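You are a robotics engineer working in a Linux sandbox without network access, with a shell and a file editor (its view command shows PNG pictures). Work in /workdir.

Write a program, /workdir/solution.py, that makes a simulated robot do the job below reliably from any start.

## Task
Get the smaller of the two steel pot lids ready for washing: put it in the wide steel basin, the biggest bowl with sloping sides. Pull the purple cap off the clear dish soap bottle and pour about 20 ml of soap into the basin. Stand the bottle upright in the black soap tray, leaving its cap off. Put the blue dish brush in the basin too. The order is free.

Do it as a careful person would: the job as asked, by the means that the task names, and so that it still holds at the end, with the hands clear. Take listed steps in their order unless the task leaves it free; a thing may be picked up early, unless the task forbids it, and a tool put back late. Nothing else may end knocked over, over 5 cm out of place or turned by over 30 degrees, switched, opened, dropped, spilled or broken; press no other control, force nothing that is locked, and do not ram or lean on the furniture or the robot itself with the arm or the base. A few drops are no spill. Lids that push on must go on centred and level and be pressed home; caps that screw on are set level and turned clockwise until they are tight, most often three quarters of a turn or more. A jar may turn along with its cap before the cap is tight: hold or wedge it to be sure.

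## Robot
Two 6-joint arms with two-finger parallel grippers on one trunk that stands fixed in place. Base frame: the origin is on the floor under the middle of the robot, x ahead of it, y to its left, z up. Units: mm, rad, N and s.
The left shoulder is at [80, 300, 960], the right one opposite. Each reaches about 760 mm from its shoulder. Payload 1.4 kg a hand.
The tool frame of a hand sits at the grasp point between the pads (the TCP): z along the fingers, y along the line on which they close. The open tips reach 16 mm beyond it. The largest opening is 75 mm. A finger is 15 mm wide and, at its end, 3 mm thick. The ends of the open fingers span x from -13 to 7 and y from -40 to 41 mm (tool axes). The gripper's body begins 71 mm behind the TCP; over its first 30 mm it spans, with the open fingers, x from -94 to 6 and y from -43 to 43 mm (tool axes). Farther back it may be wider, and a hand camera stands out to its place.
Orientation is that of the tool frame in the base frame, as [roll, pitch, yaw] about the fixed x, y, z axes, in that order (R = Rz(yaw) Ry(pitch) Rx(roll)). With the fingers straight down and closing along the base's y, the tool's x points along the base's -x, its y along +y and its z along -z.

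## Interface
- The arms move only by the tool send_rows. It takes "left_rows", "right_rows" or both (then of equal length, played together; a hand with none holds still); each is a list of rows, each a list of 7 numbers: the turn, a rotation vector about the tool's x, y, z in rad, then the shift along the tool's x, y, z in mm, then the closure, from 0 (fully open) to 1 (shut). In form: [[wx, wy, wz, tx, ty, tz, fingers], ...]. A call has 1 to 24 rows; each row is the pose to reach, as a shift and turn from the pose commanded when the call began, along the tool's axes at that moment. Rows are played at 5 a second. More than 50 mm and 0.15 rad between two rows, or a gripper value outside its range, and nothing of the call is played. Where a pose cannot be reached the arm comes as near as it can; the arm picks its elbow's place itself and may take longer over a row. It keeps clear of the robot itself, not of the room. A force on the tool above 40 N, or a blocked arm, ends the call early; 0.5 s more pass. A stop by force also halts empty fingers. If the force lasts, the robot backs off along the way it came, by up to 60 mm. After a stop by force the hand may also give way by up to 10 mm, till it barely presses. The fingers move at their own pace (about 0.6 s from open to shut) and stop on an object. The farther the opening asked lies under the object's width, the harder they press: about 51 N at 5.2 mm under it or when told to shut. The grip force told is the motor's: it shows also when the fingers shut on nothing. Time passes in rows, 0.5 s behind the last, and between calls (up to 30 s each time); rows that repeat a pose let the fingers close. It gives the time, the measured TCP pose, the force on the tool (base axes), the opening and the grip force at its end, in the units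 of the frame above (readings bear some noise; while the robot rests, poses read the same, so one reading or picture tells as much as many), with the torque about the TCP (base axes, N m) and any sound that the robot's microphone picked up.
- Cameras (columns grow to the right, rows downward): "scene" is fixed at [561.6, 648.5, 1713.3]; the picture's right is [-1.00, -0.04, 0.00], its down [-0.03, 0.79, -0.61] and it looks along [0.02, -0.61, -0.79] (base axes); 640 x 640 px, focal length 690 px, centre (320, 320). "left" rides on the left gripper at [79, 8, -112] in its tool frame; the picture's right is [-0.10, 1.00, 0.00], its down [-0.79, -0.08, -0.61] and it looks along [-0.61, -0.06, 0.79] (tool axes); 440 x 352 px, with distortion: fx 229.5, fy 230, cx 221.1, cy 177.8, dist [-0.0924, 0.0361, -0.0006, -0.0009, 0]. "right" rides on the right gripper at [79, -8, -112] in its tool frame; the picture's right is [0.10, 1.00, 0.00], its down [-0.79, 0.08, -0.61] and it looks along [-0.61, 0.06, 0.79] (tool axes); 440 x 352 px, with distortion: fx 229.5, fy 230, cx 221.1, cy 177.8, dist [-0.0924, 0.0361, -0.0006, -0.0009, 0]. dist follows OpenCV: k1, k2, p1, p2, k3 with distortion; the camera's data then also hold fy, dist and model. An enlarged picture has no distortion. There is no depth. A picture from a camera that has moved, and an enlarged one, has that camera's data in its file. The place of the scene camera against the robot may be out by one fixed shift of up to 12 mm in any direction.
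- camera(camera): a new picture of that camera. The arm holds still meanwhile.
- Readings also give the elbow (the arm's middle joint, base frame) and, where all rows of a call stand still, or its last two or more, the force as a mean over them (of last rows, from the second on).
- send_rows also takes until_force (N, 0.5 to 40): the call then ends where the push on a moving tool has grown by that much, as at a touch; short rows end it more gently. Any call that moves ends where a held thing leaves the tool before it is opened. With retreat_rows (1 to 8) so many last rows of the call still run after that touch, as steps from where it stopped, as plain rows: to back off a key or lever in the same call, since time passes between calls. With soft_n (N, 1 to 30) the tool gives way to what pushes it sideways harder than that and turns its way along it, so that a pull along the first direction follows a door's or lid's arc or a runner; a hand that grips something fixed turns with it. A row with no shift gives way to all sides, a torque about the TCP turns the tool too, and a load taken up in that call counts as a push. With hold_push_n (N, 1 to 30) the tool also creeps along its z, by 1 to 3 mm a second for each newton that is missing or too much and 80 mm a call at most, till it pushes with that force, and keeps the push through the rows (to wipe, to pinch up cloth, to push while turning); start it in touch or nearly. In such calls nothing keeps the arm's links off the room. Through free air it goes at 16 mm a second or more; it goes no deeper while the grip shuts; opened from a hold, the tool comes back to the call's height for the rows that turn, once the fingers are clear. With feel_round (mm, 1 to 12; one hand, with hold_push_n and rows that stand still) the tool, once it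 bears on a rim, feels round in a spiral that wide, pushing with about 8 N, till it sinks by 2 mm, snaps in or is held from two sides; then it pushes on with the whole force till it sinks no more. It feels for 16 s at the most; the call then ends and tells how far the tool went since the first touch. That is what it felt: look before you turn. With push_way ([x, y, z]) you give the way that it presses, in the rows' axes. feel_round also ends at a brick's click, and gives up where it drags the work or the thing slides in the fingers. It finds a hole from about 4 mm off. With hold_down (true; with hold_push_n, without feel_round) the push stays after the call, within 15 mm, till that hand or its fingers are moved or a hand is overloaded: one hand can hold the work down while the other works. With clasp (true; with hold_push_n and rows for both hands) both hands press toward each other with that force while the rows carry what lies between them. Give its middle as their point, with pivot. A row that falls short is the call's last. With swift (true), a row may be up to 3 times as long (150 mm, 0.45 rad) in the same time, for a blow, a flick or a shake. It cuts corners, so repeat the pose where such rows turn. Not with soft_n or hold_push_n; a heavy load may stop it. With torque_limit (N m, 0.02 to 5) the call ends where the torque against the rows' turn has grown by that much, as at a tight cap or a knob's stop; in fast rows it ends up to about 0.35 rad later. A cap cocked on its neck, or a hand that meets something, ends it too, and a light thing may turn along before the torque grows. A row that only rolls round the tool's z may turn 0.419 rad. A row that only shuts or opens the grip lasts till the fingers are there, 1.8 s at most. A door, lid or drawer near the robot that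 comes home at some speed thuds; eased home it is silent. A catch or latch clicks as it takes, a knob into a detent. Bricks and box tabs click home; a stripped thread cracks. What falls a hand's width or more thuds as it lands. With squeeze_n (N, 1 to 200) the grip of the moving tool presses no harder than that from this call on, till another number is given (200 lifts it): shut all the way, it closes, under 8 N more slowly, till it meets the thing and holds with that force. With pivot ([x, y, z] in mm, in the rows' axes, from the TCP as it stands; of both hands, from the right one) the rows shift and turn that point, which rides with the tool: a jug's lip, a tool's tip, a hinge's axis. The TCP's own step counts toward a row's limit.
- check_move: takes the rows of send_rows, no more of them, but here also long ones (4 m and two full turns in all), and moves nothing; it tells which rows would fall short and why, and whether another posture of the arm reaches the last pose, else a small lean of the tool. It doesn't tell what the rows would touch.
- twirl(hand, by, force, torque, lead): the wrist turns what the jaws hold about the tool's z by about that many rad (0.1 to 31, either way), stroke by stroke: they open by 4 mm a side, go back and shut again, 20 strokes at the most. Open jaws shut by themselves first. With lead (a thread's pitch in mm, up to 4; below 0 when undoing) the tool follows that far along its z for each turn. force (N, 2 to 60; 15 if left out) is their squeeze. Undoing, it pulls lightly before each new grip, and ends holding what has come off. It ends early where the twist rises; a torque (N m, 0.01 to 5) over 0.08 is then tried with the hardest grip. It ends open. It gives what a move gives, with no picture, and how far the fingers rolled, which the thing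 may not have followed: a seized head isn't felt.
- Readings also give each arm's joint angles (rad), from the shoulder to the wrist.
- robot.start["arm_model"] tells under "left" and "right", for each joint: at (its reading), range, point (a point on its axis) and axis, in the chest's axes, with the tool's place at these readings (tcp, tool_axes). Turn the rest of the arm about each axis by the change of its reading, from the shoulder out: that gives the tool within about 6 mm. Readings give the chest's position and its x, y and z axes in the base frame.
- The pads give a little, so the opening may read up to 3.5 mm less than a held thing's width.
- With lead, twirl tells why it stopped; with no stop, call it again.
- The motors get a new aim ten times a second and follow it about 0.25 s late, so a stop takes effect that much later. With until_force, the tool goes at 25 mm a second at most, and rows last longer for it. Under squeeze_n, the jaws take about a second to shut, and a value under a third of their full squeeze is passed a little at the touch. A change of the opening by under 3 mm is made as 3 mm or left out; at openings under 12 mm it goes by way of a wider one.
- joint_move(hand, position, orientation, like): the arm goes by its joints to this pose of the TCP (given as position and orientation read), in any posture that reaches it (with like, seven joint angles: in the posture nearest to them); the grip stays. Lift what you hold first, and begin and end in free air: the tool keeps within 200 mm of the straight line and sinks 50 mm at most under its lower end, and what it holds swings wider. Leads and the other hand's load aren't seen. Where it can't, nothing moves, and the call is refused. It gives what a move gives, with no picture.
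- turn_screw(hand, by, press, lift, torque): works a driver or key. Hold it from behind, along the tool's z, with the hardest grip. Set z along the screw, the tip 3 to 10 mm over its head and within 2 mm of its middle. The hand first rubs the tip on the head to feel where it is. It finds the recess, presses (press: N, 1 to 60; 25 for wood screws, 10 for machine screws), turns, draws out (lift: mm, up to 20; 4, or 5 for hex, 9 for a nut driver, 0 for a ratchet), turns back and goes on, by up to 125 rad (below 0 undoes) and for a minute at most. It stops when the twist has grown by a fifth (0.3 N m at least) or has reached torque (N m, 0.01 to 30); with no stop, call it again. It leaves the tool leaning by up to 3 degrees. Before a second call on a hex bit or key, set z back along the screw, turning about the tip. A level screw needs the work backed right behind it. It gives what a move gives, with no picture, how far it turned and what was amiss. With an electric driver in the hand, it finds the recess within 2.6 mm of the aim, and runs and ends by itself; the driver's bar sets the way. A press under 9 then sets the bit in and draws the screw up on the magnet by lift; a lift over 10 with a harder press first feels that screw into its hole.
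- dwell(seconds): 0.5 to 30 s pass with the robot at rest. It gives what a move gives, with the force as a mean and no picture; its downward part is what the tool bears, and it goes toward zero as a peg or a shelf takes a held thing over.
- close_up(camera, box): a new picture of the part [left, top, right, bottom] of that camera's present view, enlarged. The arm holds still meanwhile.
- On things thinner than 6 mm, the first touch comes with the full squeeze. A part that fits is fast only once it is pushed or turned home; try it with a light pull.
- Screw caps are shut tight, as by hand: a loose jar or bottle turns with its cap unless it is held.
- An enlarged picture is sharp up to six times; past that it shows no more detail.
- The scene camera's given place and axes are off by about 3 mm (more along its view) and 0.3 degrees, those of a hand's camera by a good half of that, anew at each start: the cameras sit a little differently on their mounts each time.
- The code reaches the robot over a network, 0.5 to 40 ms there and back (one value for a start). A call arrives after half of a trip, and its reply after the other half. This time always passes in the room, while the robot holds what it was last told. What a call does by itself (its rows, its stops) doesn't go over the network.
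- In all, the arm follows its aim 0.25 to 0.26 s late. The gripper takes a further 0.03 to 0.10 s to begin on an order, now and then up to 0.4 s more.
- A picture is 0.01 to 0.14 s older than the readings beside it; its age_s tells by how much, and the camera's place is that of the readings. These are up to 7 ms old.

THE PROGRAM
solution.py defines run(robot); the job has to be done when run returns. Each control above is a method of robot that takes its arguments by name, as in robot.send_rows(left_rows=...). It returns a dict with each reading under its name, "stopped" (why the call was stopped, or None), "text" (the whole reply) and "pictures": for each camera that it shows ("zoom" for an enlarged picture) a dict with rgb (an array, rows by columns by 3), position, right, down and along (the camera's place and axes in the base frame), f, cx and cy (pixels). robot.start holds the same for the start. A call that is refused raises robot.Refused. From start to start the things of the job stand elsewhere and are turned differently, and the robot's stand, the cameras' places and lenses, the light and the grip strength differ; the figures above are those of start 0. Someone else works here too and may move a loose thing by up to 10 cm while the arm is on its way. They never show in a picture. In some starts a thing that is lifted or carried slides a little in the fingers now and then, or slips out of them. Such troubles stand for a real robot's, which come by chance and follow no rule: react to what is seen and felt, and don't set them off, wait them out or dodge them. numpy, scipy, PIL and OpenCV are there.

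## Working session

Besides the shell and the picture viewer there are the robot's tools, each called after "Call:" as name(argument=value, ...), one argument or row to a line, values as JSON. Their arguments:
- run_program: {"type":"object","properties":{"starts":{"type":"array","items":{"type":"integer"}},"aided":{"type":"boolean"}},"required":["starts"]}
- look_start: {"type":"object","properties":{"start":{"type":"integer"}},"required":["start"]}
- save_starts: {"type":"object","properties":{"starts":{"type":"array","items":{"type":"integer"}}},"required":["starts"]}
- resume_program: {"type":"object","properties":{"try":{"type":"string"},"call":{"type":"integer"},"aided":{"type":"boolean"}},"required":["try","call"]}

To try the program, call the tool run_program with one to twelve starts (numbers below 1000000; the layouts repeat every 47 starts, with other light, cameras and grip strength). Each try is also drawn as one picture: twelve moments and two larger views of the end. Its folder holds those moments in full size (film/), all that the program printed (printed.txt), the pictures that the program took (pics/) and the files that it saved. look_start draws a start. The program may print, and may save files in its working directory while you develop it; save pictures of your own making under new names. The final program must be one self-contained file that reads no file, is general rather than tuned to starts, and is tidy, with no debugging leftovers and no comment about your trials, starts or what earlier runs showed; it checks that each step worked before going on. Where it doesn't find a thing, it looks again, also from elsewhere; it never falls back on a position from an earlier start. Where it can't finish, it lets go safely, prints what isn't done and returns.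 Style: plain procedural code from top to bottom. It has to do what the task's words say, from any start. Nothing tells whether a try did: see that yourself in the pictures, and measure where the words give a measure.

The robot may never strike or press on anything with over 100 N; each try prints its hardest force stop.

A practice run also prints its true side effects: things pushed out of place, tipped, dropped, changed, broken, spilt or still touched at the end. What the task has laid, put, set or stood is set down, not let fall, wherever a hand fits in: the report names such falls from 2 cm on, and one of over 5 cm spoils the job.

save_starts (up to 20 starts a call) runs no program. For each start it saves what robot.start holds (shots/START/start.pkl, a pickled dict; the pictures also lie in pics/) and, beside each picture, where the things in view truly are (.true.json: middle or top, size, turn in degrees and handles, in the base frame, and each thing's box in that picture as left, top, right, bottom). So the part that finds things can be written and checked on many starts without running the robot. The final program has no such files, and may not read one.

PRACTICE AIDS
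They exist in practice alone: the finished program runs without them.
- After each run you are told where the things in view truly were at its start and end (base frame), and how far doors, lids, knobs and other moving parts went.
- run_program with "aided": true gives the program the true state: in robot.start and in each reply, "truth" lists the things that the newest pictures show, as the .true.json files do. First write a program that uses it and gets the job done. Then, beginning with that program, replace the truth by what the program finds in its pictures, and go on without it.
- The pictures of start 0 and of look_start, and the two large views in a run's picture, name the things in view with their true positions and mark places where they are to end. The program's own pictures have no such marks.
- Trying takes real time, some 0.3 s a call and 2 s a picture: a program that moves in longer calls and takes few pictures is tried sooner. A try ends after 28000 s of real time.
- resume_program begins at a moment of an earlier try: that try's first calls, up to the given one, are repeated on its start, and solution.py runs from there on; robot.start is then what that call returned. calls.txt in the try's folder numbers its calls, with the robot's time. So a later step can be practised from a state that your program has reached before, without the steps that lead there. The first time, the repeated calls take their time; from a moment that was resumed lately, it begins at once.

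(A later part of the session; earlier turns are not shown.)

```bash
cd /workdir && cat src/c_motion.py src/d_find.py
```

```text
# ---------------------------------------------------------------- the arms

EASE = 11  # raising the command by this much takes the push off a soft arm that has come to rest, and lifts nothing


def tool(bot, hand):
    return pose(bot.now[hand + "_position"], Rotation.from_euler("xyz", bot.now[hand + "_orientation"]).as_matrix())


def opening(bot, hand):
    return bot.now[hand + "_gripper_width"]


def check_loads(bot):
    for hand, load in bot.loads.items():
        if abs(opening(bot, hand) - load.width) > 6:
            raise Trouble(f"the {load.name} has slipped")


def play(bot, steps, **options):
    """Plays, for each hand named, turns and shifts given in the tool's axes."""
    rows = {hand + "_rows": [[*map(float, step), bot.closure[hand]] for step in steps[hand]] for hand in steps}
    bot.now = bot.robot.send_rows(**rows, **options)
    if bot.now["stopped"]:
        raise Trouble(bot.now["stopped"])
    check_loads(bot)


def move(bot, hand, goal, pace=35):
    """Goes to a pose along a straight line, by at most pace mm a row."""
    for _ in range(6):
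        way = np.linalg.inv(tool(bot, hand)) @ goal
        whole = np.r_[turn_vector(way[:3, :3]), way[:3, 3]]
        count = int(max(np.linalg.norm(whole[:3]) * 300, np.linalg.norm(whole[3:])) / pace) + 1
        play(bot, {hand: [whole * k / count for k in range(1, min(count, 24) + 1)]})
        if "out of reach" in bot.now["text"]: dbg("OUT OF REACH", hand, goal[:3, 3], slack(hand, goal), miss(bot, hand, goal))
        if count <= 24:
            return


def miss(bot, hand, goal):
    """How far the tool is from a pose, in mm; a degree counts as 2 mm."""
    way = np.linalg.inv(tool(bot, hand)) @ goal
    return max(np.linalg.norm(way[:3, 3]), 2 * np.degrees(np.linalg.norm(turn_vector(way[:3, :3]))))


def reach(bot, hand, goal, within=4, pace=35):
    """Goes to a pose and makes up for what the soft joints fall short."""
    for _ in range(4):
        move(bot, hand, goal, pace)
        if miss(bot, hand, goal) < within:
            return
    dbg("short", hand, miss(bot, hand, goal))
    if miss(bot, hand, goal) > within + 15:
        raise Trouble(f"the {hand} hand does not get to its place")


def shift(bot, hand, by, pace=35):
    move(bot, hand, pose(tool(bot, hand)[:3, 3] + by, tool(bot, hand)[:3, :3]), pace)


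def lower(bot, hand, lowest):
    """Lets a hand down step by step until it comes to rest; the tool is to be above the height lowest by then."""
    sunk = [0]
    while sum(sunk[-2:]) > 3.5 or (max(sunk) < 4 and len(sunk) < 6):
        before = tool(bot, hand)[2, 3]
        if before < lowest:
            raise Trouble(f"there is nothing under the {hand} hand")
        shift(bot, hand, -7 * UP, 3)
        sunk.append(before - tool(bot, hand)[2, 3])
    dbg("lower", tool(bot, hand)[2, 3] - lowest, np.array(sunk))


def park(bot, hand):
    """Draws a hand back from the counter, to where it hides nothing."""
    here = tool(bot, hand)
    if here[0, 3] > 420 and here[2, 3] < 980:
        move(bot, hand, reachable(hand, raised(backed(here, 20), 980 - here[2, 3])))
    move(bot, hand, pose([345, 320 * SIDE[hand], 970], aim(0, 40)))


def withdraw(bot, hand):
    """Lifts an open hand off what it has held, and parks it."""
    move(bot, hand, reachable(hand, raised(backed(tool(bot, hand), 10), 75), 3), 15)
    park(bot, hand)


# ---------------------------------------------------------------- holding things

def open_to(bot, hand, width):
    bot.loads.pop(hand, None)
    bot.closure[hand] = float(1 - width / 75)
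    play(bot, {hand: np.zeros((4, 6))}, squeeze_n=200)


def grasp(bot, hand, name, thing, least, most):
    """Shuts a hand on a thing of this pose and width, first gently, then fully, and notes how it holds it."""
    bot.closure[hand] = 1.0
    play(bot, {hand: np.zeros((7, 6))}, squeeze_n=30)
    play(bot, {hand: np.zeros((4, 6))}, squeeze_n=200)
    dbg("grasp", name, opening(bot, hand))
    if not least < opening(bot, hand) < most:
        raise Trouble(f"the {name} is not between the fingers")
    here = tool(bot, hand)
    bot.touched.add(name)
    bot.loads[hand] = SimpleNamespace(name=name, width=opening(bot, hand), home=here, grip=np.linalg.inv(thing) @ here)
    return bot.loads[hand]


def holds(bot, hand, name):
    return hand in bot.loads and bot.loads[hand].name == name


def held(bot, hand):
    """The pose of what a hand holds."""
    return tool(bot, hand) @ np.linalg.inv(bot.loads[hand].grip)


def bringing(bot, hand, point, axes):
    """The tool pose that brings what a hand holds to this place and turn."""
    return reachable(hand, pose(point, axes) @ bot.loads[hand].grip)


def lift(bot, hand, away, height):
    """Lifts what a hand has gripped, and carries it a way across."""
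    home = bot.loads[hand].home
    move(bot, hand, reachable(hand, pose(home[:3, 3] + 0.2 * away + 60 * UP, home[:3, :3]), 3), 12)
    move(bot, hand, reachable(hand, pose(home[:3, 3] + away + height * UP, home[:3, :3]), 3), 20)


def set_down(bot, hand, goal, above):
    """Lets what a hand holds down from so far above a tool pose until it is borne, and lets go."""
    reach(bot, hand, reachable(hand, raised(goal, above)), 5, 12)
    lower(bot, hand, goal[2, 3] - 40)
    shift(bot, hand, EASE * UP)
    dbg("down", bot.loads[hand].name, truth(bot.loads[hand].name, bot))
    open_to(bot, hand, min(opening(bot, hand) + 26, 75))
    withdraw(bot, hand)


def put_back(bot, hand):
    """Sets what a hand holds down at its home, however low it may hang in the fingers."""
    home = bot.loads[hand].home
    if gap(tool(bot, hand)[:3, 3], home[:3, 3]) > 40:
        move(bot, hand, reachable(hand, raised(home, 140)), 20)
    set_down(bot, hand, home, min(75, max(tool(bot, hand)[2, 3] - home[2, 3], 10)))


def recover(bot):
    """After a mishap: puts back what has slid in the fingers, and takes empty hands out of the way."""
    slid = [hand for hand, load in bot.loads.items() if abs(opening(bot, hand) - load.width) > 6]
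    for hand in slid:
        bot.loads[hand].width = opening(bot, hand)
        if opening(bot, hand) < 4:
            del bot.loads[hand]
    if "left" in bot.loads and holds(bot, "right", bot.loads["left"].name):
        del bot.loads["left"]
    for hand in SIDE:
        if hand not in bot.loads and tool(bot, hand)[0, 3] > 375:
            open_to(bot, hand, min(opening(bot, hand) + 30, 75))
            withdraw(bot, hand)
    for hand in set(slid) & set(bot.loads):
        put_back(bot, hand)


# ---------------------------------------------------------------- looking for things

# For each thing: how it is found from afar, the least fit that counts, and the hand that may go and look for it.
SPOTTERS = {"basin": (spot_basin, 0.42, "left"), "cap": (spot_cap, 0.55, "right"), "lid": (spot_lid, 0.4, "left"),
            "brush": (spot_brush, 0.6, "right"), "tray": (spot_tray, 0.4, "left")}
# For each thing seen from close by: its shape, tint and size, the turns about its own axes to try, and the distances.
NEAR_AND_FAR = np.linspace(-1, 1, 9)
ROLLS = [(roll, 0, 0) for roll in range(-9, 10, 3)]
LOOKS = {"cap": (CAP + COLLAR, purple, 20, ROLLS, NEAR_AND_FAR),
         "lid": (KNOB, dark, 25, ROLLS, NEAR_AND_FAR),
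         "brush": (BRUSH, bluish, 35, [(0, 0, yaw) for yaw in range(-12, 13, 3)], NEAR_AND_FAR),
         "handle": ([part - GRIP_ON_HANDLE for part in BRUSH], bluish, 45,
                    [(0, pitch, yaw) for pitch in range(-8, 9, 4) for yaw in range(-9, 10, 3)], np.array([-0.12, 0, 0.12]))}


def picture(bot, camera):
    return bot.robot.camera(camera=camera)["pictures"][camera]


def close_up(bot, camera, point, radius):
    """An enlarged picture of what lies within radius of a point."""
    pic = dict(bot.robot.start["pictures"][camera])
    if camera != "scene":
        moved = tool(bot, camera) @ np.linalg.inv(bot.first[camera])
        pic.update({way: moved[:3, :3] @ pic[way] for way in ("right", "down", "along")}, position=to_base(moved, pic["position"]))
    size = np.array(pic["rgb"].shape[1::-1])
    half = size / 2 * np.clip(2 * radius * pic["f"] / max((point - pic["position"]) @ pic["along"], 1) / size.min(), 1 / 6, 1)
    middle = np.clip(project(pic, point), half, size - half)
    return bot.robot.close_up(camera=camera, box=[round(edge) for edge in (*(middle - half), *(middle + half))])["pictures"]["zoom"]


def find(bot, name):
    """Finds a thing with the scene camera, else with a hand's camera from above."""
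    spot, least, hand = SPOTTERS[name]
    found = spot(picture(bot, "scene"))
    dbg("find", name, found.at, found.yaw, found.fit)
    if found.fit < least:
        for side, yaw in ((330, 0), (200, -35)):
            move(bot, hand, reachable(hand, pose([400, side * SIDE[hand], 1090], aim(yaw * SIDE[hand], 20))))
            found = max(found, spot(picture(bot, hand)), key=lambda one: one.fit)
            dbg("survey", name, found.at, found.yaw, found.fit)
        park(bot, hand)
    if found.fit < least:
        raise Trouble(f"the {name} is not to be seen")
    return found


def sight(bot, hand, name, guess, span):
    """The pose of a thing as a hand's camera sees it, within span of a guess; its size tells how far it is."""
    shape, tint, size, angles, farther = LOOKS[name]
    place, turns = guess[:3, 3], guess[:3, :3] @ turn(np.radians(angles))
    pic = close_up(bot, hand, place, size + span)
    depth = np.clip(1.2 * span / np.linalg.norm(place - pic["position"]), 0.08, 0.3)

    def best(tries, within, deeper, step, band):
        return max(((*match(pic, turned(shape, axes), tint, place, within, step, 1 + deeper * farther, band), axes)
                    for axes in tries), key=lambda one: one[1])

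    place, _, _ = best(turns[::2], span, depth, size / 20, 4)
    place, _, axes = best(turns, 8, 0.1, size / 25, 4)
    place, fit, _ = best([axes], 5, 0.1, size / 45, 5)
    dbg("sight", name, place, place - guess[:3, 3], np.degrees(turn_vector(guess[:3, :3].T @ axes)), fit)
    if fit > 0.45:
        return pose(place, axes)
    if span > 100:
        raise Trouble(f"the {name} is not where it was")
    return sight(bot, hand, name, guess, max(span + 50, 101))


def home_in(bot, hand, name, thing, grip, backs):
    """Comes up to a thing by stages, and looks at each until it keeps its place. grip is the tool's pose in its frame.

    After each mishap the hand looks from higher up.
    """
    for back in backs:
        for _ in range(4):
            vantage = raised(backed(thing @ grip, back), bot.mishaps * back / 10)
            reach(bot, hand, reachable(hand, vantage, 3), 3 + back / 15, 12 + back / 5)
            before, thing = thing, sight(bot, hand, name, thing, 18 + back / 2)
            if np.linalg.norm((thing - before)[:3, 3]) < 5 + back / 6:
                break
    return thing


def check_basin(bot, basin):
    """Makes sure, with a hand over it, that the basin still stands where it was found."""
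    grid = level_grid([basin[:2] - 120, basin[:2] + 120], RIM_HEIGHT, 2)
    at, fit = peaks(roundness(picture(bot, "scene"), grid, [RIM_RADIUS - 2, RIM_RADIUS]), grid, 1, 0)[0]
    dbg("check basin", at - basin, fit)
    return at if fit > 0.45 else basin
```

```bash
cd /workdir && cat src/e_bottle.py
```

```text
# ---------------------------------------------------------------- the bottle

# The bottle's frame lies in the middle of its cap, with z up and x away from the hand that holds it.
HAND_ON_BOTTLE = pose([-7, 0, -58], aim(0, 72))
HAND_ON_CAP = holding(np.zeros(3), aim(0, 48), np.array([2, 0, 4]))
MOUTH, BOTTLE_BASE = 9 * UP, COUNTER - CAP_HEIGHT
DOSE, ML_PER_MM = 20, 2.1


def bottle_turn(bot, cap):
    """The heading of the bottle's long side, from the outline of the soap in it."""
    foot = cap + BOTTLE_BASE * UP
    pic = close_up(bot, "right", foot + 20 * UP, 60)

    def fit(yaw, fill):
        soap = loft([ring(29, 19, 0, 2.7), ring(31.5, 21, 3, 2.7), ring(31.5, 21, fill, 2.7)])
        return match(pic, turned(soap, spin(yaw)), purple, foot, 25, 1, (0.94, 0.98, 1.02, 1.06), band=4)[1], yaw, fill

    _, yaw, fill = max(fit(yaw, fill) for yaw in range(-90, 90, 15) for fill in (14, 21, 30, 42))
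    best = max(fit(yaw + more, fill * factor) for more in (-8, -4, 0, 4, 8) for factor in (0.85, 1, 1.15))
    dbg("turn", best, truth("bottle"))
    return best[1]


def take_bottle(bot):
    """Grips the bottle under its shoulder with the right hand, and lifts it clear of the basin."""
    basin, cap = find(bot, "basin").at, pose(find(bot, "cap").at, spin(5))
    open_to(bot, "right", 75)
    cap = home_in(bot, "right", "cap", cap, pose([-79, 0, -56], aim(0, 45)), (100,))[:3, 3]
    yaw = wrap(bottle_turn(bot, cap) - 10, 90) + 10
    cap = home_in(bot, "right", "cap", pose(cap, spin(np.clip(yaw, -22, 40))), HAND_ON_BOTTLE, (85, 40))
    reach(bot, "right", reachable("right", cap @ HAND_ON_BOTTLE, 3), 3, 12)
    grasp(bot, "right", "bottle", cap, 37, 66)
    seen = best_match(picture(bot, "scene"), CAP + COLLAR, purple, [np.r_[cap[:2, 3], CAP_HEIGHT]], [0], 30, 1.2)
    bot.offset["right"] = (cap[:3, 3] - seen.at) * (seen.fit > 0.5)
    dbg("offset", bot.offset["right"], seen.fit)
    lift(bot, "right", 20 * unit((cap[:3, 3] - basin) * [1, 1, 0]) + [-50, 0, 0], 125)


def bottle_view(bot, bottle, depth, top, bottom, half_width):
    """The right hand's view of a bottle, laid onto an upright plane through it: heights and log colours."""
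    y, z = np.meshgrid(np.arange(-half_width, half_width, 0.5), np.arange(top, bottom, -0.25))
    points = to_base(bottle, np.dstack([np.full(y.shape, depth), y, z]))
    return z[:, 0], sample(close_up(bot, "right", points.mean((0, 1)), 40), points, 0.25)


def flattest(strength, width):
    """The row of an image with the strongest level run of this many columns, and how strong that is."""
    runs = np.median(np.lib.stride_tricks.sliding_window_view(np.nan_to_num(strength), width, axis=1), -1).max(1)
    return runs.argmax(), runs.max()


def collar_height(bot, bottle):
    """Where the dark collar of the bottle's neck is seen in the bottle's frame; NaN if it is not."""
    z, colour = bottle_view(bot, bottle, -13, 0, -36, 16)
    shade = cv2.blur(colour.mean(-1), (1, 4))
    row, strength = flattest(np.minimum(shade[:-24], shade[24:]) - shade[12:-12], 24)
    dbg("collar", z[row + 12], strength)
    return z[row + 12] if strength > 0.5 else np.nan


def cap_place(bot):
    """A pose for the cap near the counter's edge, where the left hand's way is clear of the basin and the lid."""
    basin, lid = find(bot, "basin").at, find(bot, "lid").at

    def room(at):
        across = spin(bearing("left", at))[:, 1]
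        return min(abs((lid - at) @ across) - LID_RADIUS, abs((basin - at) @ across) - RIM_RADIUS - 20, 40)

    spot = max((np.array([basin[0] - 70, basin[1] + aside, COUNTER + 12]) for aside in range(150, 450, 10)), key=room)
    return pose(spot, spin(bearing("left", spot)))


def pull_cap(bot):
    """The left hand pulls the cap off the bottle, which the right hand holds in front of the trunk."""
    place = cap_place(bot)
    if not holds(bot, "right", "bottle"):
        take_bottle(bot)
        move(bot, "right", bringing(bot, "right", [445, -55, 1130], spin(45)))
    reach(bot, "right", bringing(bot, "right", [441, -13, 1048], spin(80)), 6)
    open_to(bot, "left", 44)
    cap = home_in(bot, "left", "cap", pose(held(bot, "right")[:3, 3], spin(-80)), HAND_ON_CAP, (100, 40))
    reach(bot, "left", cap @ HAND_ON_CAP, 2.5, 12)
    load = grasp(bot, "left", "bottle", cap, 22, 30)
    apart = tool(bot, "left")[2, 3] - tool(bot, "right")[2, 3] + 45
    for _ in range(6):
        if tool(bot, "left")[2, 3] - tool(bot, "right")[2, 3] < apart:
            play(bot, {hand: [[0, 0, 0, *(SIDE[hand] * by * UP @ tool(bot, hand)[:3, :3])] for by in (5, 10, 15)] for hand in SIDE})
            dbg("pull", tool(bot, "left")[2, 3] - tool(bot, "right")[2, 3] - apart + 45, opening(bot, "left"), opening(bot, "right"))
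    if tool(bot, "left")[2, 3] - tool(bot, "right")[2, 3] < apart:
        raise Trouble("the cap does not come off")
    load.name, load.home = "cap", reachable("left", place @ load.grip)
    move(bot, "left", backed(tool(bot, "left"), 60))
    park(bot, "left")
    if np.isnan(collar_height(bot, held(bot, "right"))):
        raise Trouble("the bottle's neck is not to be seen")


def put_cap_down(bot):
    if "left" not in bot.loads:
        print("The cap has fallen from the hand.")
        return
    move(bot, "left", raised(backed(bot.loads["left"].home, 100), 80))
    set_down(bot, "left", bot.loads["left"].home, 35)


def soap_marks(bot):
    """The heights of the collar and of the soap's level in the frame of the upright bottle; NaN for what is not seen."""
    bottle, broadside = held(bot, "right"), bot.loads["right"].width > 52
    collar = collar_height(bot, bottle)
    z, colour = bottle_view(bot, bottle, 20 if broadside else 30, -122, -165, 26)
    tint = cv2.blur((colour[..., 0] + colour[..., 2]) / 2 - colour[..., 1], (1, 4))
    row, strength = flattest(tint[8:] - tint[:-8], 36)
    dbg("level", z[row + 4], strength)
    return np.array([collar, z[row + 4] if 0.08 < strength < 0.4 else np.nan])  # a stronger edge is print on the label


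def pouring(bot, basin, roll, back):
    """The right hand's pose, level and rolled, that holds the bottle's mouth over the basin; back in the hand's heading."""
    yaw = bearing("right", basin) - 12
    in_tool = to_frame(bot.loads["right"].grip, MOUTH)
    for short in range(0, 100, 3):
        mouth = basin + bot.offset["right"] * [1, 1, 0] + spin(yaw) @ [0, -25, 75] - spin(yaw + 12) @ [short, 0, 0]
        if slack("right", holding(mouth, aim(yaw, 90, -105), in_tool)) > 8:
            return holding(mouth + spin(yaw) @ back, aim(yaw, 90, -roll), in_tool)
    raise Trouble("the basin is beyond the right arm's reach")


def hold_upright(bot, basin):
    """Holds the bottle upright, high beside the basin."""
    yaw = bearing("right", basin) - 12
    place = pouring(bot, basin, 90, [-100, -10, 125])[:3, 3]
    reach(bot, "right", bringing(bot, "right", place, spin(yaw)), 4, 25)


def tip_bottle(bot, basin, roll):
    """Holds the bottle tipped over the basin for some seconds. Returns the basin's place."""
    for _ in range(3):
        move(bot, "right", pouring(bot, basin, 60, [-25, -15, 60]), 25)
        reach(bot, "right", pouring(bot, basin, 78, [0, 0, 22]), 5, 15)
        before, basin = basin, check_basin(bot, basin)
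        if gap(before, basin) < 12:
            break
    play(bot, {"right": [[0, 0, -np.radians(roll - 78) * min(k / 5, 1), 0, 0, 0] for k in range(1, 9)]}, pivot=[-44, 0, 0])
    bot.now = bot.robot.dwell(seconds=6)
    dbg("tipped", roll, float(np.degrees(np.arccos(held(bot, "right")[2, 2]))), truth("bottle", bot))
    move(bot, "right", pouring(bot, basin, 60, [-25, -15, 60]))
    return basin


def pour(bot):
    """Tips the bottle again and again, until the level in it has fallen by the dose.

    The thick soap runs slowly: a tip gives about half of what the last one gave, and 2.3 ml for each degree more.
    That sets the next tilt, and stands in for the measure where the level is hidden.
    """
    if not holds(bot, "right", "bottle"):
        raise Trouble("the bottle is not in the hand")
    basin, soap = find(bot, "basin").at, bot.soap
    move(bot, "right", raised(tool(bot, "right"), max(1085 - tool(bot, "right")[2, 3], 0)))
    while True:
        hold_upright(bot, basin)
        bot.now = bot.robot.dwell(seconds=12)
        marks = soap_marks(bot)
        if soap.marks is not None:
            slid, fallen = soap.marks - marks
            gave = ML_PER_MM * (fallen - np.fmax(slid, 0))
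            soap.gave = soap.expected if np.isnan(gave) else max(gave, 0)
            soap.poured += soap.gave
            dbg("poured", soap.poured, "gave", gave, "expected", soap.expected)
        soap.marks, soap.expected = marks, 0
        if soap.poured > DOSE - 3.25:
            return
        if soap.roll > 110:
            raise Trouble(f"only {soap.poured:.0f} ml of soap come out")
        more = np.clip((DOSE - soap.poured - soap.gave / 2) / 2.3, -3, 5.5)
        basin = tip_bottle(bot, basin, soap.roll + more)
        soap.roll += more
        soap.expected = min(soap.gave / 2 + 2.3 * more, 2 * (soap.roll - 96.5))


def stand_bottle(bot):
    """Stands the bottle on the tray's bare floor, beside the pad."""
    if not holds(bot, "right", "bottle"):
        raise Trouble("the bottle is not in the hand")
    move(bot, "right", bringing(bot, "right", [370, -150, 1120], spin(20)))
    tray = find(bot, "tray")
    for _ in range(3):
        goal = bringing(bot, "right", tray.at + bot.offset["right"] - BOTTLE_BASE * UP, spin(tray.yaw + 35))
        reach(bot, "right", raised(goal, 90), 8, 25)
        before, tray = tray, max(spot_tray(picture(bot, "scene")), SimpleNamespace(at=tray.at, yaw=tray.yaw, fit=0.4), key=lambda one: one.fit)
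        dbg("tray again", tray.at - before.at, tray.yaw - before.yaw, tray.fit)
        if gap(before.at, tray.at) < 15:
            break
    reach(bot, "right", raised(goal, 50), 4, 20)
    reach(bot, "right", raised(goal, 22), 4, 12)
    lower(bot, "right", goal[2, 3] - 25)
    shift(bot, "right", EASE * UP)
    bottle = held(bot, "right")
    dbg("down", "bottle", truth("bottle", bot))
    open_to(bot, "right", 75)
    move(bot, "right", backed(tool(bot, "right"), 60), 15)
    stands = np.isfinite(collar_height(bot, bottle))
    park(bot, "right")
    if not stands:
        raise Trouble("the bottle does not stand")
```

```bash
cd /workdir && cat src/f_lid.py src/g_brush.py src/h_run.py dev/debug.py dev/mk.sh
```

```text
# ---------------------------------------------------------------- the lid

KNOB_IN_HAND = np.array([-8, 0, -1.5])
TIPS_ON_DOME = holding(np.array([-60, 0, -38]), aim(0, 45), np.array([4, 0, 14]))
WRIST = np.array([-44, 0, -240])
FLATTEST = 58  # with the fingers any flatter on the knob, the hand's camera would touch the counter


def lid_in_basin(basin):
    """The knob's pose in the basin: a little short of the middle, so that the hand's camera stays outside the rim."""
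    ahead = spin(bearing("left", basin))
    return pose(np.r_[basin[:2], FLOOR_HEIGHT + 62] - ahead @ [10, 0, 0], ahead @ nod(7))


def drag_lid(bot, knob):
    """Draws a far lid nearer with the fingertips in the groove round its dome."""
    knob = home_in(bot, "left", "lid", knob, raised(TIPS_ON_DOME, 30), (100, 45, 5))
    touch = reachable("left", knob @ TIPS_ON_DOME, 3)
    dbg("drag tilt", tilt_of(touch))
    if tilt_of(touch) > FLATTEST + 6:
        raise Trouble("the lid is beyond the left arm's reach")
    open_to(bot, "left", 0)
    reach(bot, "left", reachable("left", raised(touch, 18), 2), 6, 12)
    lower(bot, "left", touch[2, 3] - 35)
    dbg("touch", tilt_of(tool(bot, "left")), tool(bot, "left")[:3, 3] - touch[:3, 3], truth("lid", bot))
    shift(bot, "left", -18 * UP, 4)
    dbg("press", tilt_of(tool(bot, "left")), tool(bot, "left")[:3, 3] - touch[:3, 3], truth("lid", bot))
    wrist = to_base(tool(bot, "left"), WRIST)  # bowing the wrist keeps the fingertips down and the camera up
    move(bot, "left", holding(wrist, tool(bot, "left")[:3, :3] @ nod(8), WRIST), 5)
    dbg("bow", tilt_of(tool(bot, "left")), tool(bot, "left")[:3, 3] - touch[:3, 3], truth("lid", bot))
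    shift(bot, "left", (700 - knob[0, 3]) * knob[:3, 0], 5)
    dbg("drag", tilt_of(tool(bot, "left")), tool(bot, "left")[:3, 3] - touch[:3, 3], truth("lid", bot))
    shift(bot, "left", 100 * UP + 20 * knob[:3, 0], 15)
    park(bot, "left")


def take_lid(bot, basin):
    """Grips the lid by its knob with the left hand, and lifts it."""
    for _ in range(4):
        open_to(bot, "left", 75)
        seen = find(bot, "lid").at
        knob = pose(seen, spin(bearing("left", seen)))
        if slack("left", knob @ holding(np.zeros(3), aim(0, FLATTEST - 4), KNOB_IN_HAND)) > 12:
            break
        drag_lid(bot, knob)
    else:
        raise Trouble("the lid does not come nearer")
    tilt = min(max(tilt_of(reachable("left", knob @ holding(np.zeros(3), aim(0, 45), KNOB_IN_HAND))) + 3,
                   tilt_of(reachable("left", lid_in_basin(basin) @ pose(np.zeros(3), aim(0, 47)))) + 6), FLATTEST)
    grip = holding(np.zeros(3), aim(0, tilt), KNOB_IN_HAND)
    knob = home_in(bot, "left", "lid", knob, grip, (120, 70))
    if gap(knob[:3, 3], seen) > 40:
        raise Trouble("the lid has been moved")
    knob = home_in(bot, "left", "lid", knob, grip, (30, 0))
    reach(bot, "left", reachable("left", knob @ grip, 3), 2.5, 12)
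    grasp(bot, "left", "lid", knob, 33, 43)
    bot.offset["left"] = np.clip(knob[:3, 3] - seen, -12, 12)
    lift(bot, "left", -30 * knob[:3, 0], 125)


def lay_in_basin(bot, basin, laid, above):
    """Sets down what the left hand holds at the pose that laid gives for the basin's place."""
    load = bot.loads["left"]
    for _ in range(3):
        thing = laid(basin)
        level = spin(heading(thing[:3, 0]))
        reach(bot, "left", bringing(bot, "left", thing[:3, 3] + bot.offset["left"] + [-10, 0, 110], level), 7, 25)
        before, basin = basin, check_basin(bot, basin)
        if gap(before, basin) < 8:
            break
    load.home = pose(thing[:3, 3] + bot.offset["left"], thing[:3, :3]) @ load.grip
    set_down(bot, "left", load.home, above)


def lid_is_in(bot, basin):
    """Whether the scene camera shows the lid's knob in the middle of the basin."""
    knob = np.r_[basin[:2], FLOOR_HEIGHT + 52]
    fit = match(close_up(bot, "scene", knob, 150), KNOB, dark, knob, 30, 1.2, band=4)[1]
    dbg("lid in", fit, truth("lid"))
    return fit > 0.45


def lid_to_basin(bot):
    basin = find(bot, "basin").at
    if not holds(bot, "left", "lid"):
        if "lid" in bot.touched and lid_is_in(bot, basin):
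            return
        take_lid(bot, basin)
    lay_in_basin(bot, basin, lid_in_basin, 18)
    if not lid_is_in(bot, find(bot, "basin").at):
        raise Trouble("the lid is not to be seen in the basin")


# ---------------------------------------------------------------- the brush

BRUSH_IN_HAND = np.array([-8, 0, -4])
BRUSH_PITCH = 21


def brush_in_basin(basin):
    """The head lies on the far side of the lid, and the handle passes the knob and rests on the near rim."""
    yaw = bearing("left", basin)
    return pose(np.r_[basin[:2], FLOOR_HEIGHT + 38] + spin(yaw) @ [48, 28, 0], spin(yaw + 180) @ nod(-BRUSH_PITCH))


def take_brush(bot, seen):
    """Grips the brush by its neck with the right hand, and lifts it."""
    brush = pose(seen.at, spin(seen.yaw))
    yaw = 180 * (abs(wrap(seen.yaw)) > 90)
    tilt = tilt_of(reachable("right", brush @ pose(GRIP_ON_NECK, aim(yaw, 43)))) + 2
    open_to(bot, "right", 62)
    brush = home_in(bot, "right", "brush", brush, holding(GRIP_ON_NECK, aim(yaw, tilt), BRUSH_IN_HAND), (130, 75, 35, 0))
    grasp(bot, "right", "brush", brush, 10, 28)
    lift(bot, "right", np.array([-45, 0, 0]), 145)


def pass_brush(bot, basin):
    """The left hand takes the brush over by its handle, so that the head points away from it."""
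    over_rim = to_base(raised(brush_in_basin(basin), 28), GRIP_ON_HANDLE)
    tilt = tilt_of(reachable("left", pose(over_rim, aim(bearing("left", basin), 35)))) + BRUSH_PITCH
    grip = holding(np.zeros(3), aim(180, min(tilt, 64)), BRUSH_IN_HAND)
    for place, yaw in (([470, -140, 1015], 45), ([430, -105, 995], 85), ([430, -105, 945], 90)):
        move(bot, "right", bringing(bot, "right", place, spin(yaw)), 25)
    open_to(bot, "left", 65)
    handle = home_in(bot, "left", "handle", held(bot, "right") @ pose(GRIP_ON_HANDLE, np.eye(3)), grip, (110, 70, 30))
    reach(bot, "left", handle @ grip, 3, 12)
    load = grasp(bot, "left", "brush", handle @ pose(-GRIP_ON_HANDLE, np.eye(3)), 17, 32)
    load.home = brush_in_basin(basin) @ load.grip
    open_to(bot, "right", 70)
    withdraw(bot, "right")
    shift(bot, "left", 65 * UP, 20)


def brush_to_basin(bot):
    basin = find(bot, "basin").at
    if not bot.loads:
        seen = find(bot, "brush")
        if gap(seen.at, basin) < RIM_RADIUS:
            return
        take_brush(bot, seen)
    if "right" in bot.loads:
        pass_brush(bot, basin)
    lay_in_basin(bot, basin, brush_in_basin, 28)
    if gap(find(bot, "brush").at, basin) > RIM_RADIUS:
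        raise Trouble("the brush is not to be seen in the basin")


# ---------------------------------------------------------------- the job

def attempt(bot, step):
    """Runs a step, and after a mishap takes it up again. Returns whether it worked."""
    for bot.mishaps in range(5):
        try:
            if bot.mishaps:
                recover(bot)
            step(bot)
            return True
        except (Trouble, bot.robot.Refused) as trouble:
            print(f"{step.__name__}: {trouble}")
            dbg("TROUBLE", step.__name__, trouble)
    return False


def let_go(bot):
    recover(bot)
    for hand in list(bot.loads):
        put_back(bot, hand)
    for hand in SIDE:
        park(bot, hand)


def run(robot):
    bot = SimpleNamespace(robot=robot, now=robot.start, closure={hand: 0.0 for hand in SIDE}, loads={}, touched=set(),
                          offset={hand: np.zeros(3) for hand in SIDE},
                          soap=SimpleNamespace(marks=None, roll=93, gave=0, expected=0, poured=0))
    bot.first = {hand: tool(bot, hand) for hand in SIDE}
    attempt(bot, let_go)
    uncapped = attempt(bot, pull_cap) and attempt(bot, put_cap_down)
    poured = uncapped and attempt(bot, pour)
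    stood = uncapped and attempt(bot, stand_bottle)
    attempt(bot, let_go)
    lid = attempt(bot, lid_to_basin)
    attempt(bot, let_go)
    brush = stood and attempt(bot, brush_to_basin)  # the bottle stood in the way to the brush
    attempt(bot, let_go)
    for done, task in ((uncapped, "take the cap off"), (poured, "pour the soap"), (stood, "stand the bottle in the tray"),
                       (lid, "put the lid in the basin"), (brush, "put the brush in the basin")):
        if not done:
            print("Not done:", task)


# ---- development only: records every call
import pickle, traceback, time as _time
np.set_printoptions(precision=1, suppress=True, linewidth=200)
LOG = []
class Spy:
    def __init__(s, robot):
        s.r = robot; s.start = robot.start; s.Refused = robot.Refused; s.n = 0; s.now = robot.start
        if len(s.start.get('pictures', {})) < 3:
            s.start = dict(s.start); s.start.update({k: v for k, v in robot.dwell(seconds=0.5).items() if k != 'pictures'})
            s.start['pictures'] = {c: robot.camera(camera=c)['pictures'][c] for c in ('scene', 'left', 'right')}
            s.now = s.start
        LOG.append(dict(s.start, _call='start', _n=0))
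    def __getattr__(s, name):
        def call(**kw):
            o = getattr(s.r, name)(**kw); s.n += 1
            if 'left_position' in o: s.now = o
            e = {k: v for k, v in s.now.items() if k not in ('pictures', 'text', 'truth')}
            e.update(o); e.update(_call=name, _kw=kw, _n=s.n, _from=[f.name for f in traceback.extract_stack()[:-1]][-5:])
            LOG.append(e)
            if o.get('stopped'): print('  [%d] STOP %s' % (s.n, o['stopped']))
            return o
        return call
_out = open("dbg.txt", "w")
def dbg(*a): print("[%d]" % (len(LOG) - 1), *[round(float(x), 2) if isinstance(x, (float, np.floating)) else (x["centre"], x.get("yaw"), x.get("tilt")) if isinstance(x, dict) else np.round(x, 2) if isinstance(x, tuple) else x for x in a], file=_out, flush=True)
def truth(name, bot=None):
    name = {"lid": "small steel lid", "bottle": "dish soap bottle", "brush": "dish brush", "cap": "bottle cap", "basin": "steel basin"}.get(name, name)
    if bot is not None and 'truth' in LOG[0]: bot.robot.camera(camera="scene")
    for e in LOG[::-1]:
        for t in e.get('truth', []):
            if t['name'] == name: return t
_run = run
def run(robot):
    try: _run(Spy(robot))
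    except Exception: print("FAILED", [f.name for f in traceback.extract_tb(__import__("sys").exc_info()[2])][2:], repr(__import__("sys").exc_info()[1]), traceback.extract_tb(__import__("sys").exc_info()[2])[-1].line)
    finally: pickle.dump(LOG, open('log.pkl', 'wb'))
#!/bin/sh
# development build with the recorder; extra files may override run()
cd /workdir; cat src/[a-h]_*.py "$@" dev/debug.py > solution.py; python3 -m py_compile solution.py
```

```bash
cd /workdir && ls runs | tail -20; cat runs/035_start14/dbg.txt | cut -c1-260; cat runs/035_start14/printed.txt | head -30
```

```text
035_start59
036_start59
037_start59
038_start13
038_start25
038_start43
038_start50
038_start59
039_start59
040_start13
040_start25
040_start59
041_start13
041_start25
041_start59
042_start13
042_start37
042_start50
042_start59
042_start60
[6] find basin [638. 100. 951.] 0 0.73
[7] find lid [676.9 369.9 908. ] 0 0.45
[8] find basin [638. 100. 951.] 0 0.74
[9] find cap [ 599.7  -72.2 1015. ] 0 0.95
[12] sight cap [ 610.8  -54.6 1023.5] [11.1 17.6  8.5] [-3.  0. -0.] 0.81
[14] sight cap [ 610.4  -56.5 1024.9] [-0.4 -1.9  1.3] [0. 0. 0.] 0.8
[15] turn [ 0.8  8.  24.1] ([600.0, -70.0, 942.0], 180.0, 0)
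[17] sight cap [ 606.5  -63.8 1028.8] [-3.9 -7.3  3.9] [-6. -0.  0.] 0.7
[20] sight cap [ 602.9  -62.5 1028.5] [-3.6  1.3 -0.3] [ 3.  0. -0.] 0.72
[24] grasp bottle 41.3
[25] offset [0. 0. 0.] 0.34
[33] sight cap [ 438.1  -29.6 1037.7] [ -3.6 -15.6 -10.7] [-3.  0. -0.] 0.84
[35] sight cap [ 440.3  -32.5 1035.7] [ 2.2 -2.9 -2. ] [-3. -0. -0.] 0.76
[39] short left 4.5
[41] grasp bottle 25.4
[42] pull 0.9 25.4 41.0
[43] pull 2.1 25.0 41.0
[44] pull 66.6 25.0 41.0
[47] collar -17.25 2.02
[58] lower 42.09 [0.  1.6 5.6 6.7 7.9 5.8 3.3 0.4 0.7]
[60] down cap ([584.0, 479.0, 873.0], -8.0, 3)
[65] find basin [640. 102. 951.] 0 0.68
[70] collar -29.25 2.19
[71] level -151.0 0.18
[74] check basin [-54. 114.   0.] 0.33
[78] check basin [  50. -118.    0.] 0.48
[82] check basin [-58. 114.   0.] 0.33
[85] tipped 98.5 98.59 ([716.0, -9.0, 1035.0], -136.0, 92)
[89] collar -29.5 2.06
[90] level -152.25 0.16
[90] poured 2.1 gave 2.1 expected 4.0
[93] check basin [  62. -116.    0.] 0.46
[97] check basin [-52. 118.   0.] 0.33
[98] TROUBLE pour the bottle has slipped
[112] lower 63.4 [0.  4.1 3.9 5.5 5.3 3.3 8.7 6.3 7.8 6.1 4.2 0.1 0.6]
[114] down bottle ([603.0, -62.0, 943.0], -174.0, 6)
[117] TROUBLE pour the bottle is not in the hand
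[117] TROUBLE pour the bottle is not in the hand
[117] TROUBLE pour the bottle is not in the hand
[117] TROUBLE pour the bottle is not in the hand
[117] TROUBLE stand_bottle the bottle is not in the hand
[117] TROUBLE stand_bottle the bottle is not in the hand
[117] TROUBLE stand_bottle the bottle is not in the hand
[117] TROUBLE stand_bottle the bottle is not in the hand
[117] TROUBLE stand_bottle the bottle is not in the hand
[120] find basin [642.  98. 951.] 0 0.71
[122] find lid [676.7 369.8 908. ] 0 0.45
[124] sight lid [693.5 386.9 895.3] [ 16.8  17.  -12.7] [0. 0. 0.] 0.63
[126] sight lid [691.6 386.  896.9] [-1.9 -0.8  1.5] [0. 0. 0.] 0.63
[128] sight lid [692.3 384.  898.7] [ 0.6 -2.1  1.8] [0. 0. 0.] 0.64
[131] sight lid [678.5 382.4 901.2] [-13.8  -1.6   2.5] [0. 0. 0.] 0.63
[134] sight lid [677.7 383.7 901.6] [-0.7  1.3  0.4] [0. 0. 0.] 0.65
[138] sight lid [677.6 383.8 901.6] [-0.1  0.1 -0. ] [0. 0. 0.] 0.66
[142] grasp lid 39.8
[147] check basin [0. 0. 0.] 0.54
[155] lower 30.41 [0.  4.7 8.6 3.3 8.  2.  1.5]
[157] down lid ([642.0, 106.0, 896.0], 39.0, 5)
[161] find basin [644.  96. 951.] 0 0.74
[162] lid in 0.55 ([643.0, 107.0, 895.0], 39.0, 4)
pour: the bottle has slipped
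pour: the bottle is not in the hand
pour: the bottle is not in the hand
pour: the bottle is not in the hand
pour: the bottle is not in the hand
stand_bottle: the bottle is not in the hand
stand_bottle: the bottle is not in the hand
stand_bottle: the bottle is not in the hand
stand_bottle: the bottle is not in the hand
stand_bottle: the bottle is not in the hand
Not done: pour the soap
Not done: stand the bottle in the tray
Not done: put the brush in the basin
```

```bash
cd /workdir && cat dev/pics.py dev/calls.py dev/rep.py dev/x.py dev/moved.py; ls dev; ls runs/035_start14 runs/035_start14/film
```

```text
import pickle,sys,glob
sys.path.insert(0,'dev')
from mont import mont
def load(run): return pickle.load(open(f'runs/{run}/log.pkl','rb'))
def pics(L):
    out=[]
    for e in L[1:]:
        for k,p in e.get('pictures',{}).items():
            p=dict(p);p['e']=e;p['cam']=e['_kw'].get('camera');p['zoom']=k=='zoom';out.append(p)
    return out
import sys;sys.path.insert(0,'dev')
from pics import *
import numpy as np
exec(open('src/a_head.py').read())
np.set_printoptions(precision=0,suppress=True,linewidth=200)
L=load(sys.argv[1]);h=sys.argv[4]
for e in L[int(sys.argv[2]):int(sys.argv[3])]:
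    R=Rotation.from_euler('xyz',e[h+'_orientation']).as_matrix();z=R[:,2]
    kw=e.get('_kw',{})
    print(e['_n'],'%.1f'%e['time_s'],e['_call'][:6],'/'.join(e.get('_from',[])[-4:-1]),[k[0]+str(len(v)) for k,v in kw.items() if k.endswith('_rows')],np.array(e[h+'_position']),'yaw %.0f tilt %.0f'%(heading(z),np.degrees(np.arccos(-z[2]))),'w',e[h+'_gripper_width'],'g',e[h+'_gripper_force'],'F',np.array(e[h+'_wrist_force']),(e.get('stopped') or '')[:60])
import sys,glob,re
for f in sorted(glob.glob(f'runs/{sys.argv[1]}*/dbg.txt')):
    print(f);print(''.join(l for l in open(f) if len(sys.argv)<3 or re.search(sys.argv[2],l)))


def run(robot):
    bot = SimpleNamespace(robot=robot, now=robot.start, closure={hand: 0.0 for hand in SIDE}, loads={}, touched=set(),
                          offset={hand: np.zeros(3) for hand in SIDE}, mishaps=0)
    bot.first = {hand: tool(bot, hand) for hand in SIDE}
    let_go(bot)
    seen = find(bot, "lid").at
    drag_lid(bot, pose(seen, spin(bearing("left", seen))))
import sys,glob;sys.path.insert(0,'dev')
from pics import *
import numpy as np
exec(open('src/a_head.py').read())
np.set_printoptions(precision=0,suppress=True,linewidth=200)
name=sys.argv[2] if len(sys.argv)>2 else 'steel basin'
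for d in sorted(glob.glob(f'runs/{sys.argv[1]}*')):
    L=load(d[5:]);print(d);last=None
    for e in L:
        for t in e.get('truth',[]):
            if t['name']==name:
                c=np.array(t['centre'])
                if last is not None and np.abs(c-last).max()>=3:
                    R=Rotation.from_euler('xyz',e['left_orientation']).as_matrix()
                    print(' ',e['_n'],'/'.join(e['_from'][-4:-1]),c-last,'tilt',t.get('tilt'),'L-basin',np.array(e['left_position'])-[*last[:2],0],'tilt %.0f'%np.degrees(np.arccos(-R[2,2])),'w',e['left_gripper_width'])
                if last is None or np.abs(c-last).max()>=3: last=c
basintest.py
brushtest.py
calls.py
debug.py
e1.py
e2.py
e3.py
e4.py
e5.py
ev1.py
ev2.py
f_lid_pinch.py.txt
finger.py
levels.py
lib0.py
mk.sh
mont.py
moved.py
pics.py
reg.py
rep.py
rolltest.py
sightall.py
sights.py
sighttest.py
t1.py
t10.py
t11.py
t12.py
t13.py
t14.py
t15.py
t16.py
t17.py
t18.py
t19.py
t2.py
t20.py
t21.py
t22.py
t23.py
t24.py
t25.py
t26.py
t3.py
t4.py
t5.py
t6.py
t7.py
t8.py
t9.py
tab.py
v.py
x.py
x1.py
x2.py
x3.py
x4.py
x5.py
x6.py
runs/035_start14:
calls.txt
dbg.txt
film
film.png
log.pkl
pics
printed.txt
solution.py

runs/035_start14/film:
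00_0s.png
01_8s.png
02_19s.png
03_42s.png
04_66s.png
05_83s.png
06_106s.png
07_124s.png
08_152s.png
09_182s.png
10_204s.png
11_234s.png
```

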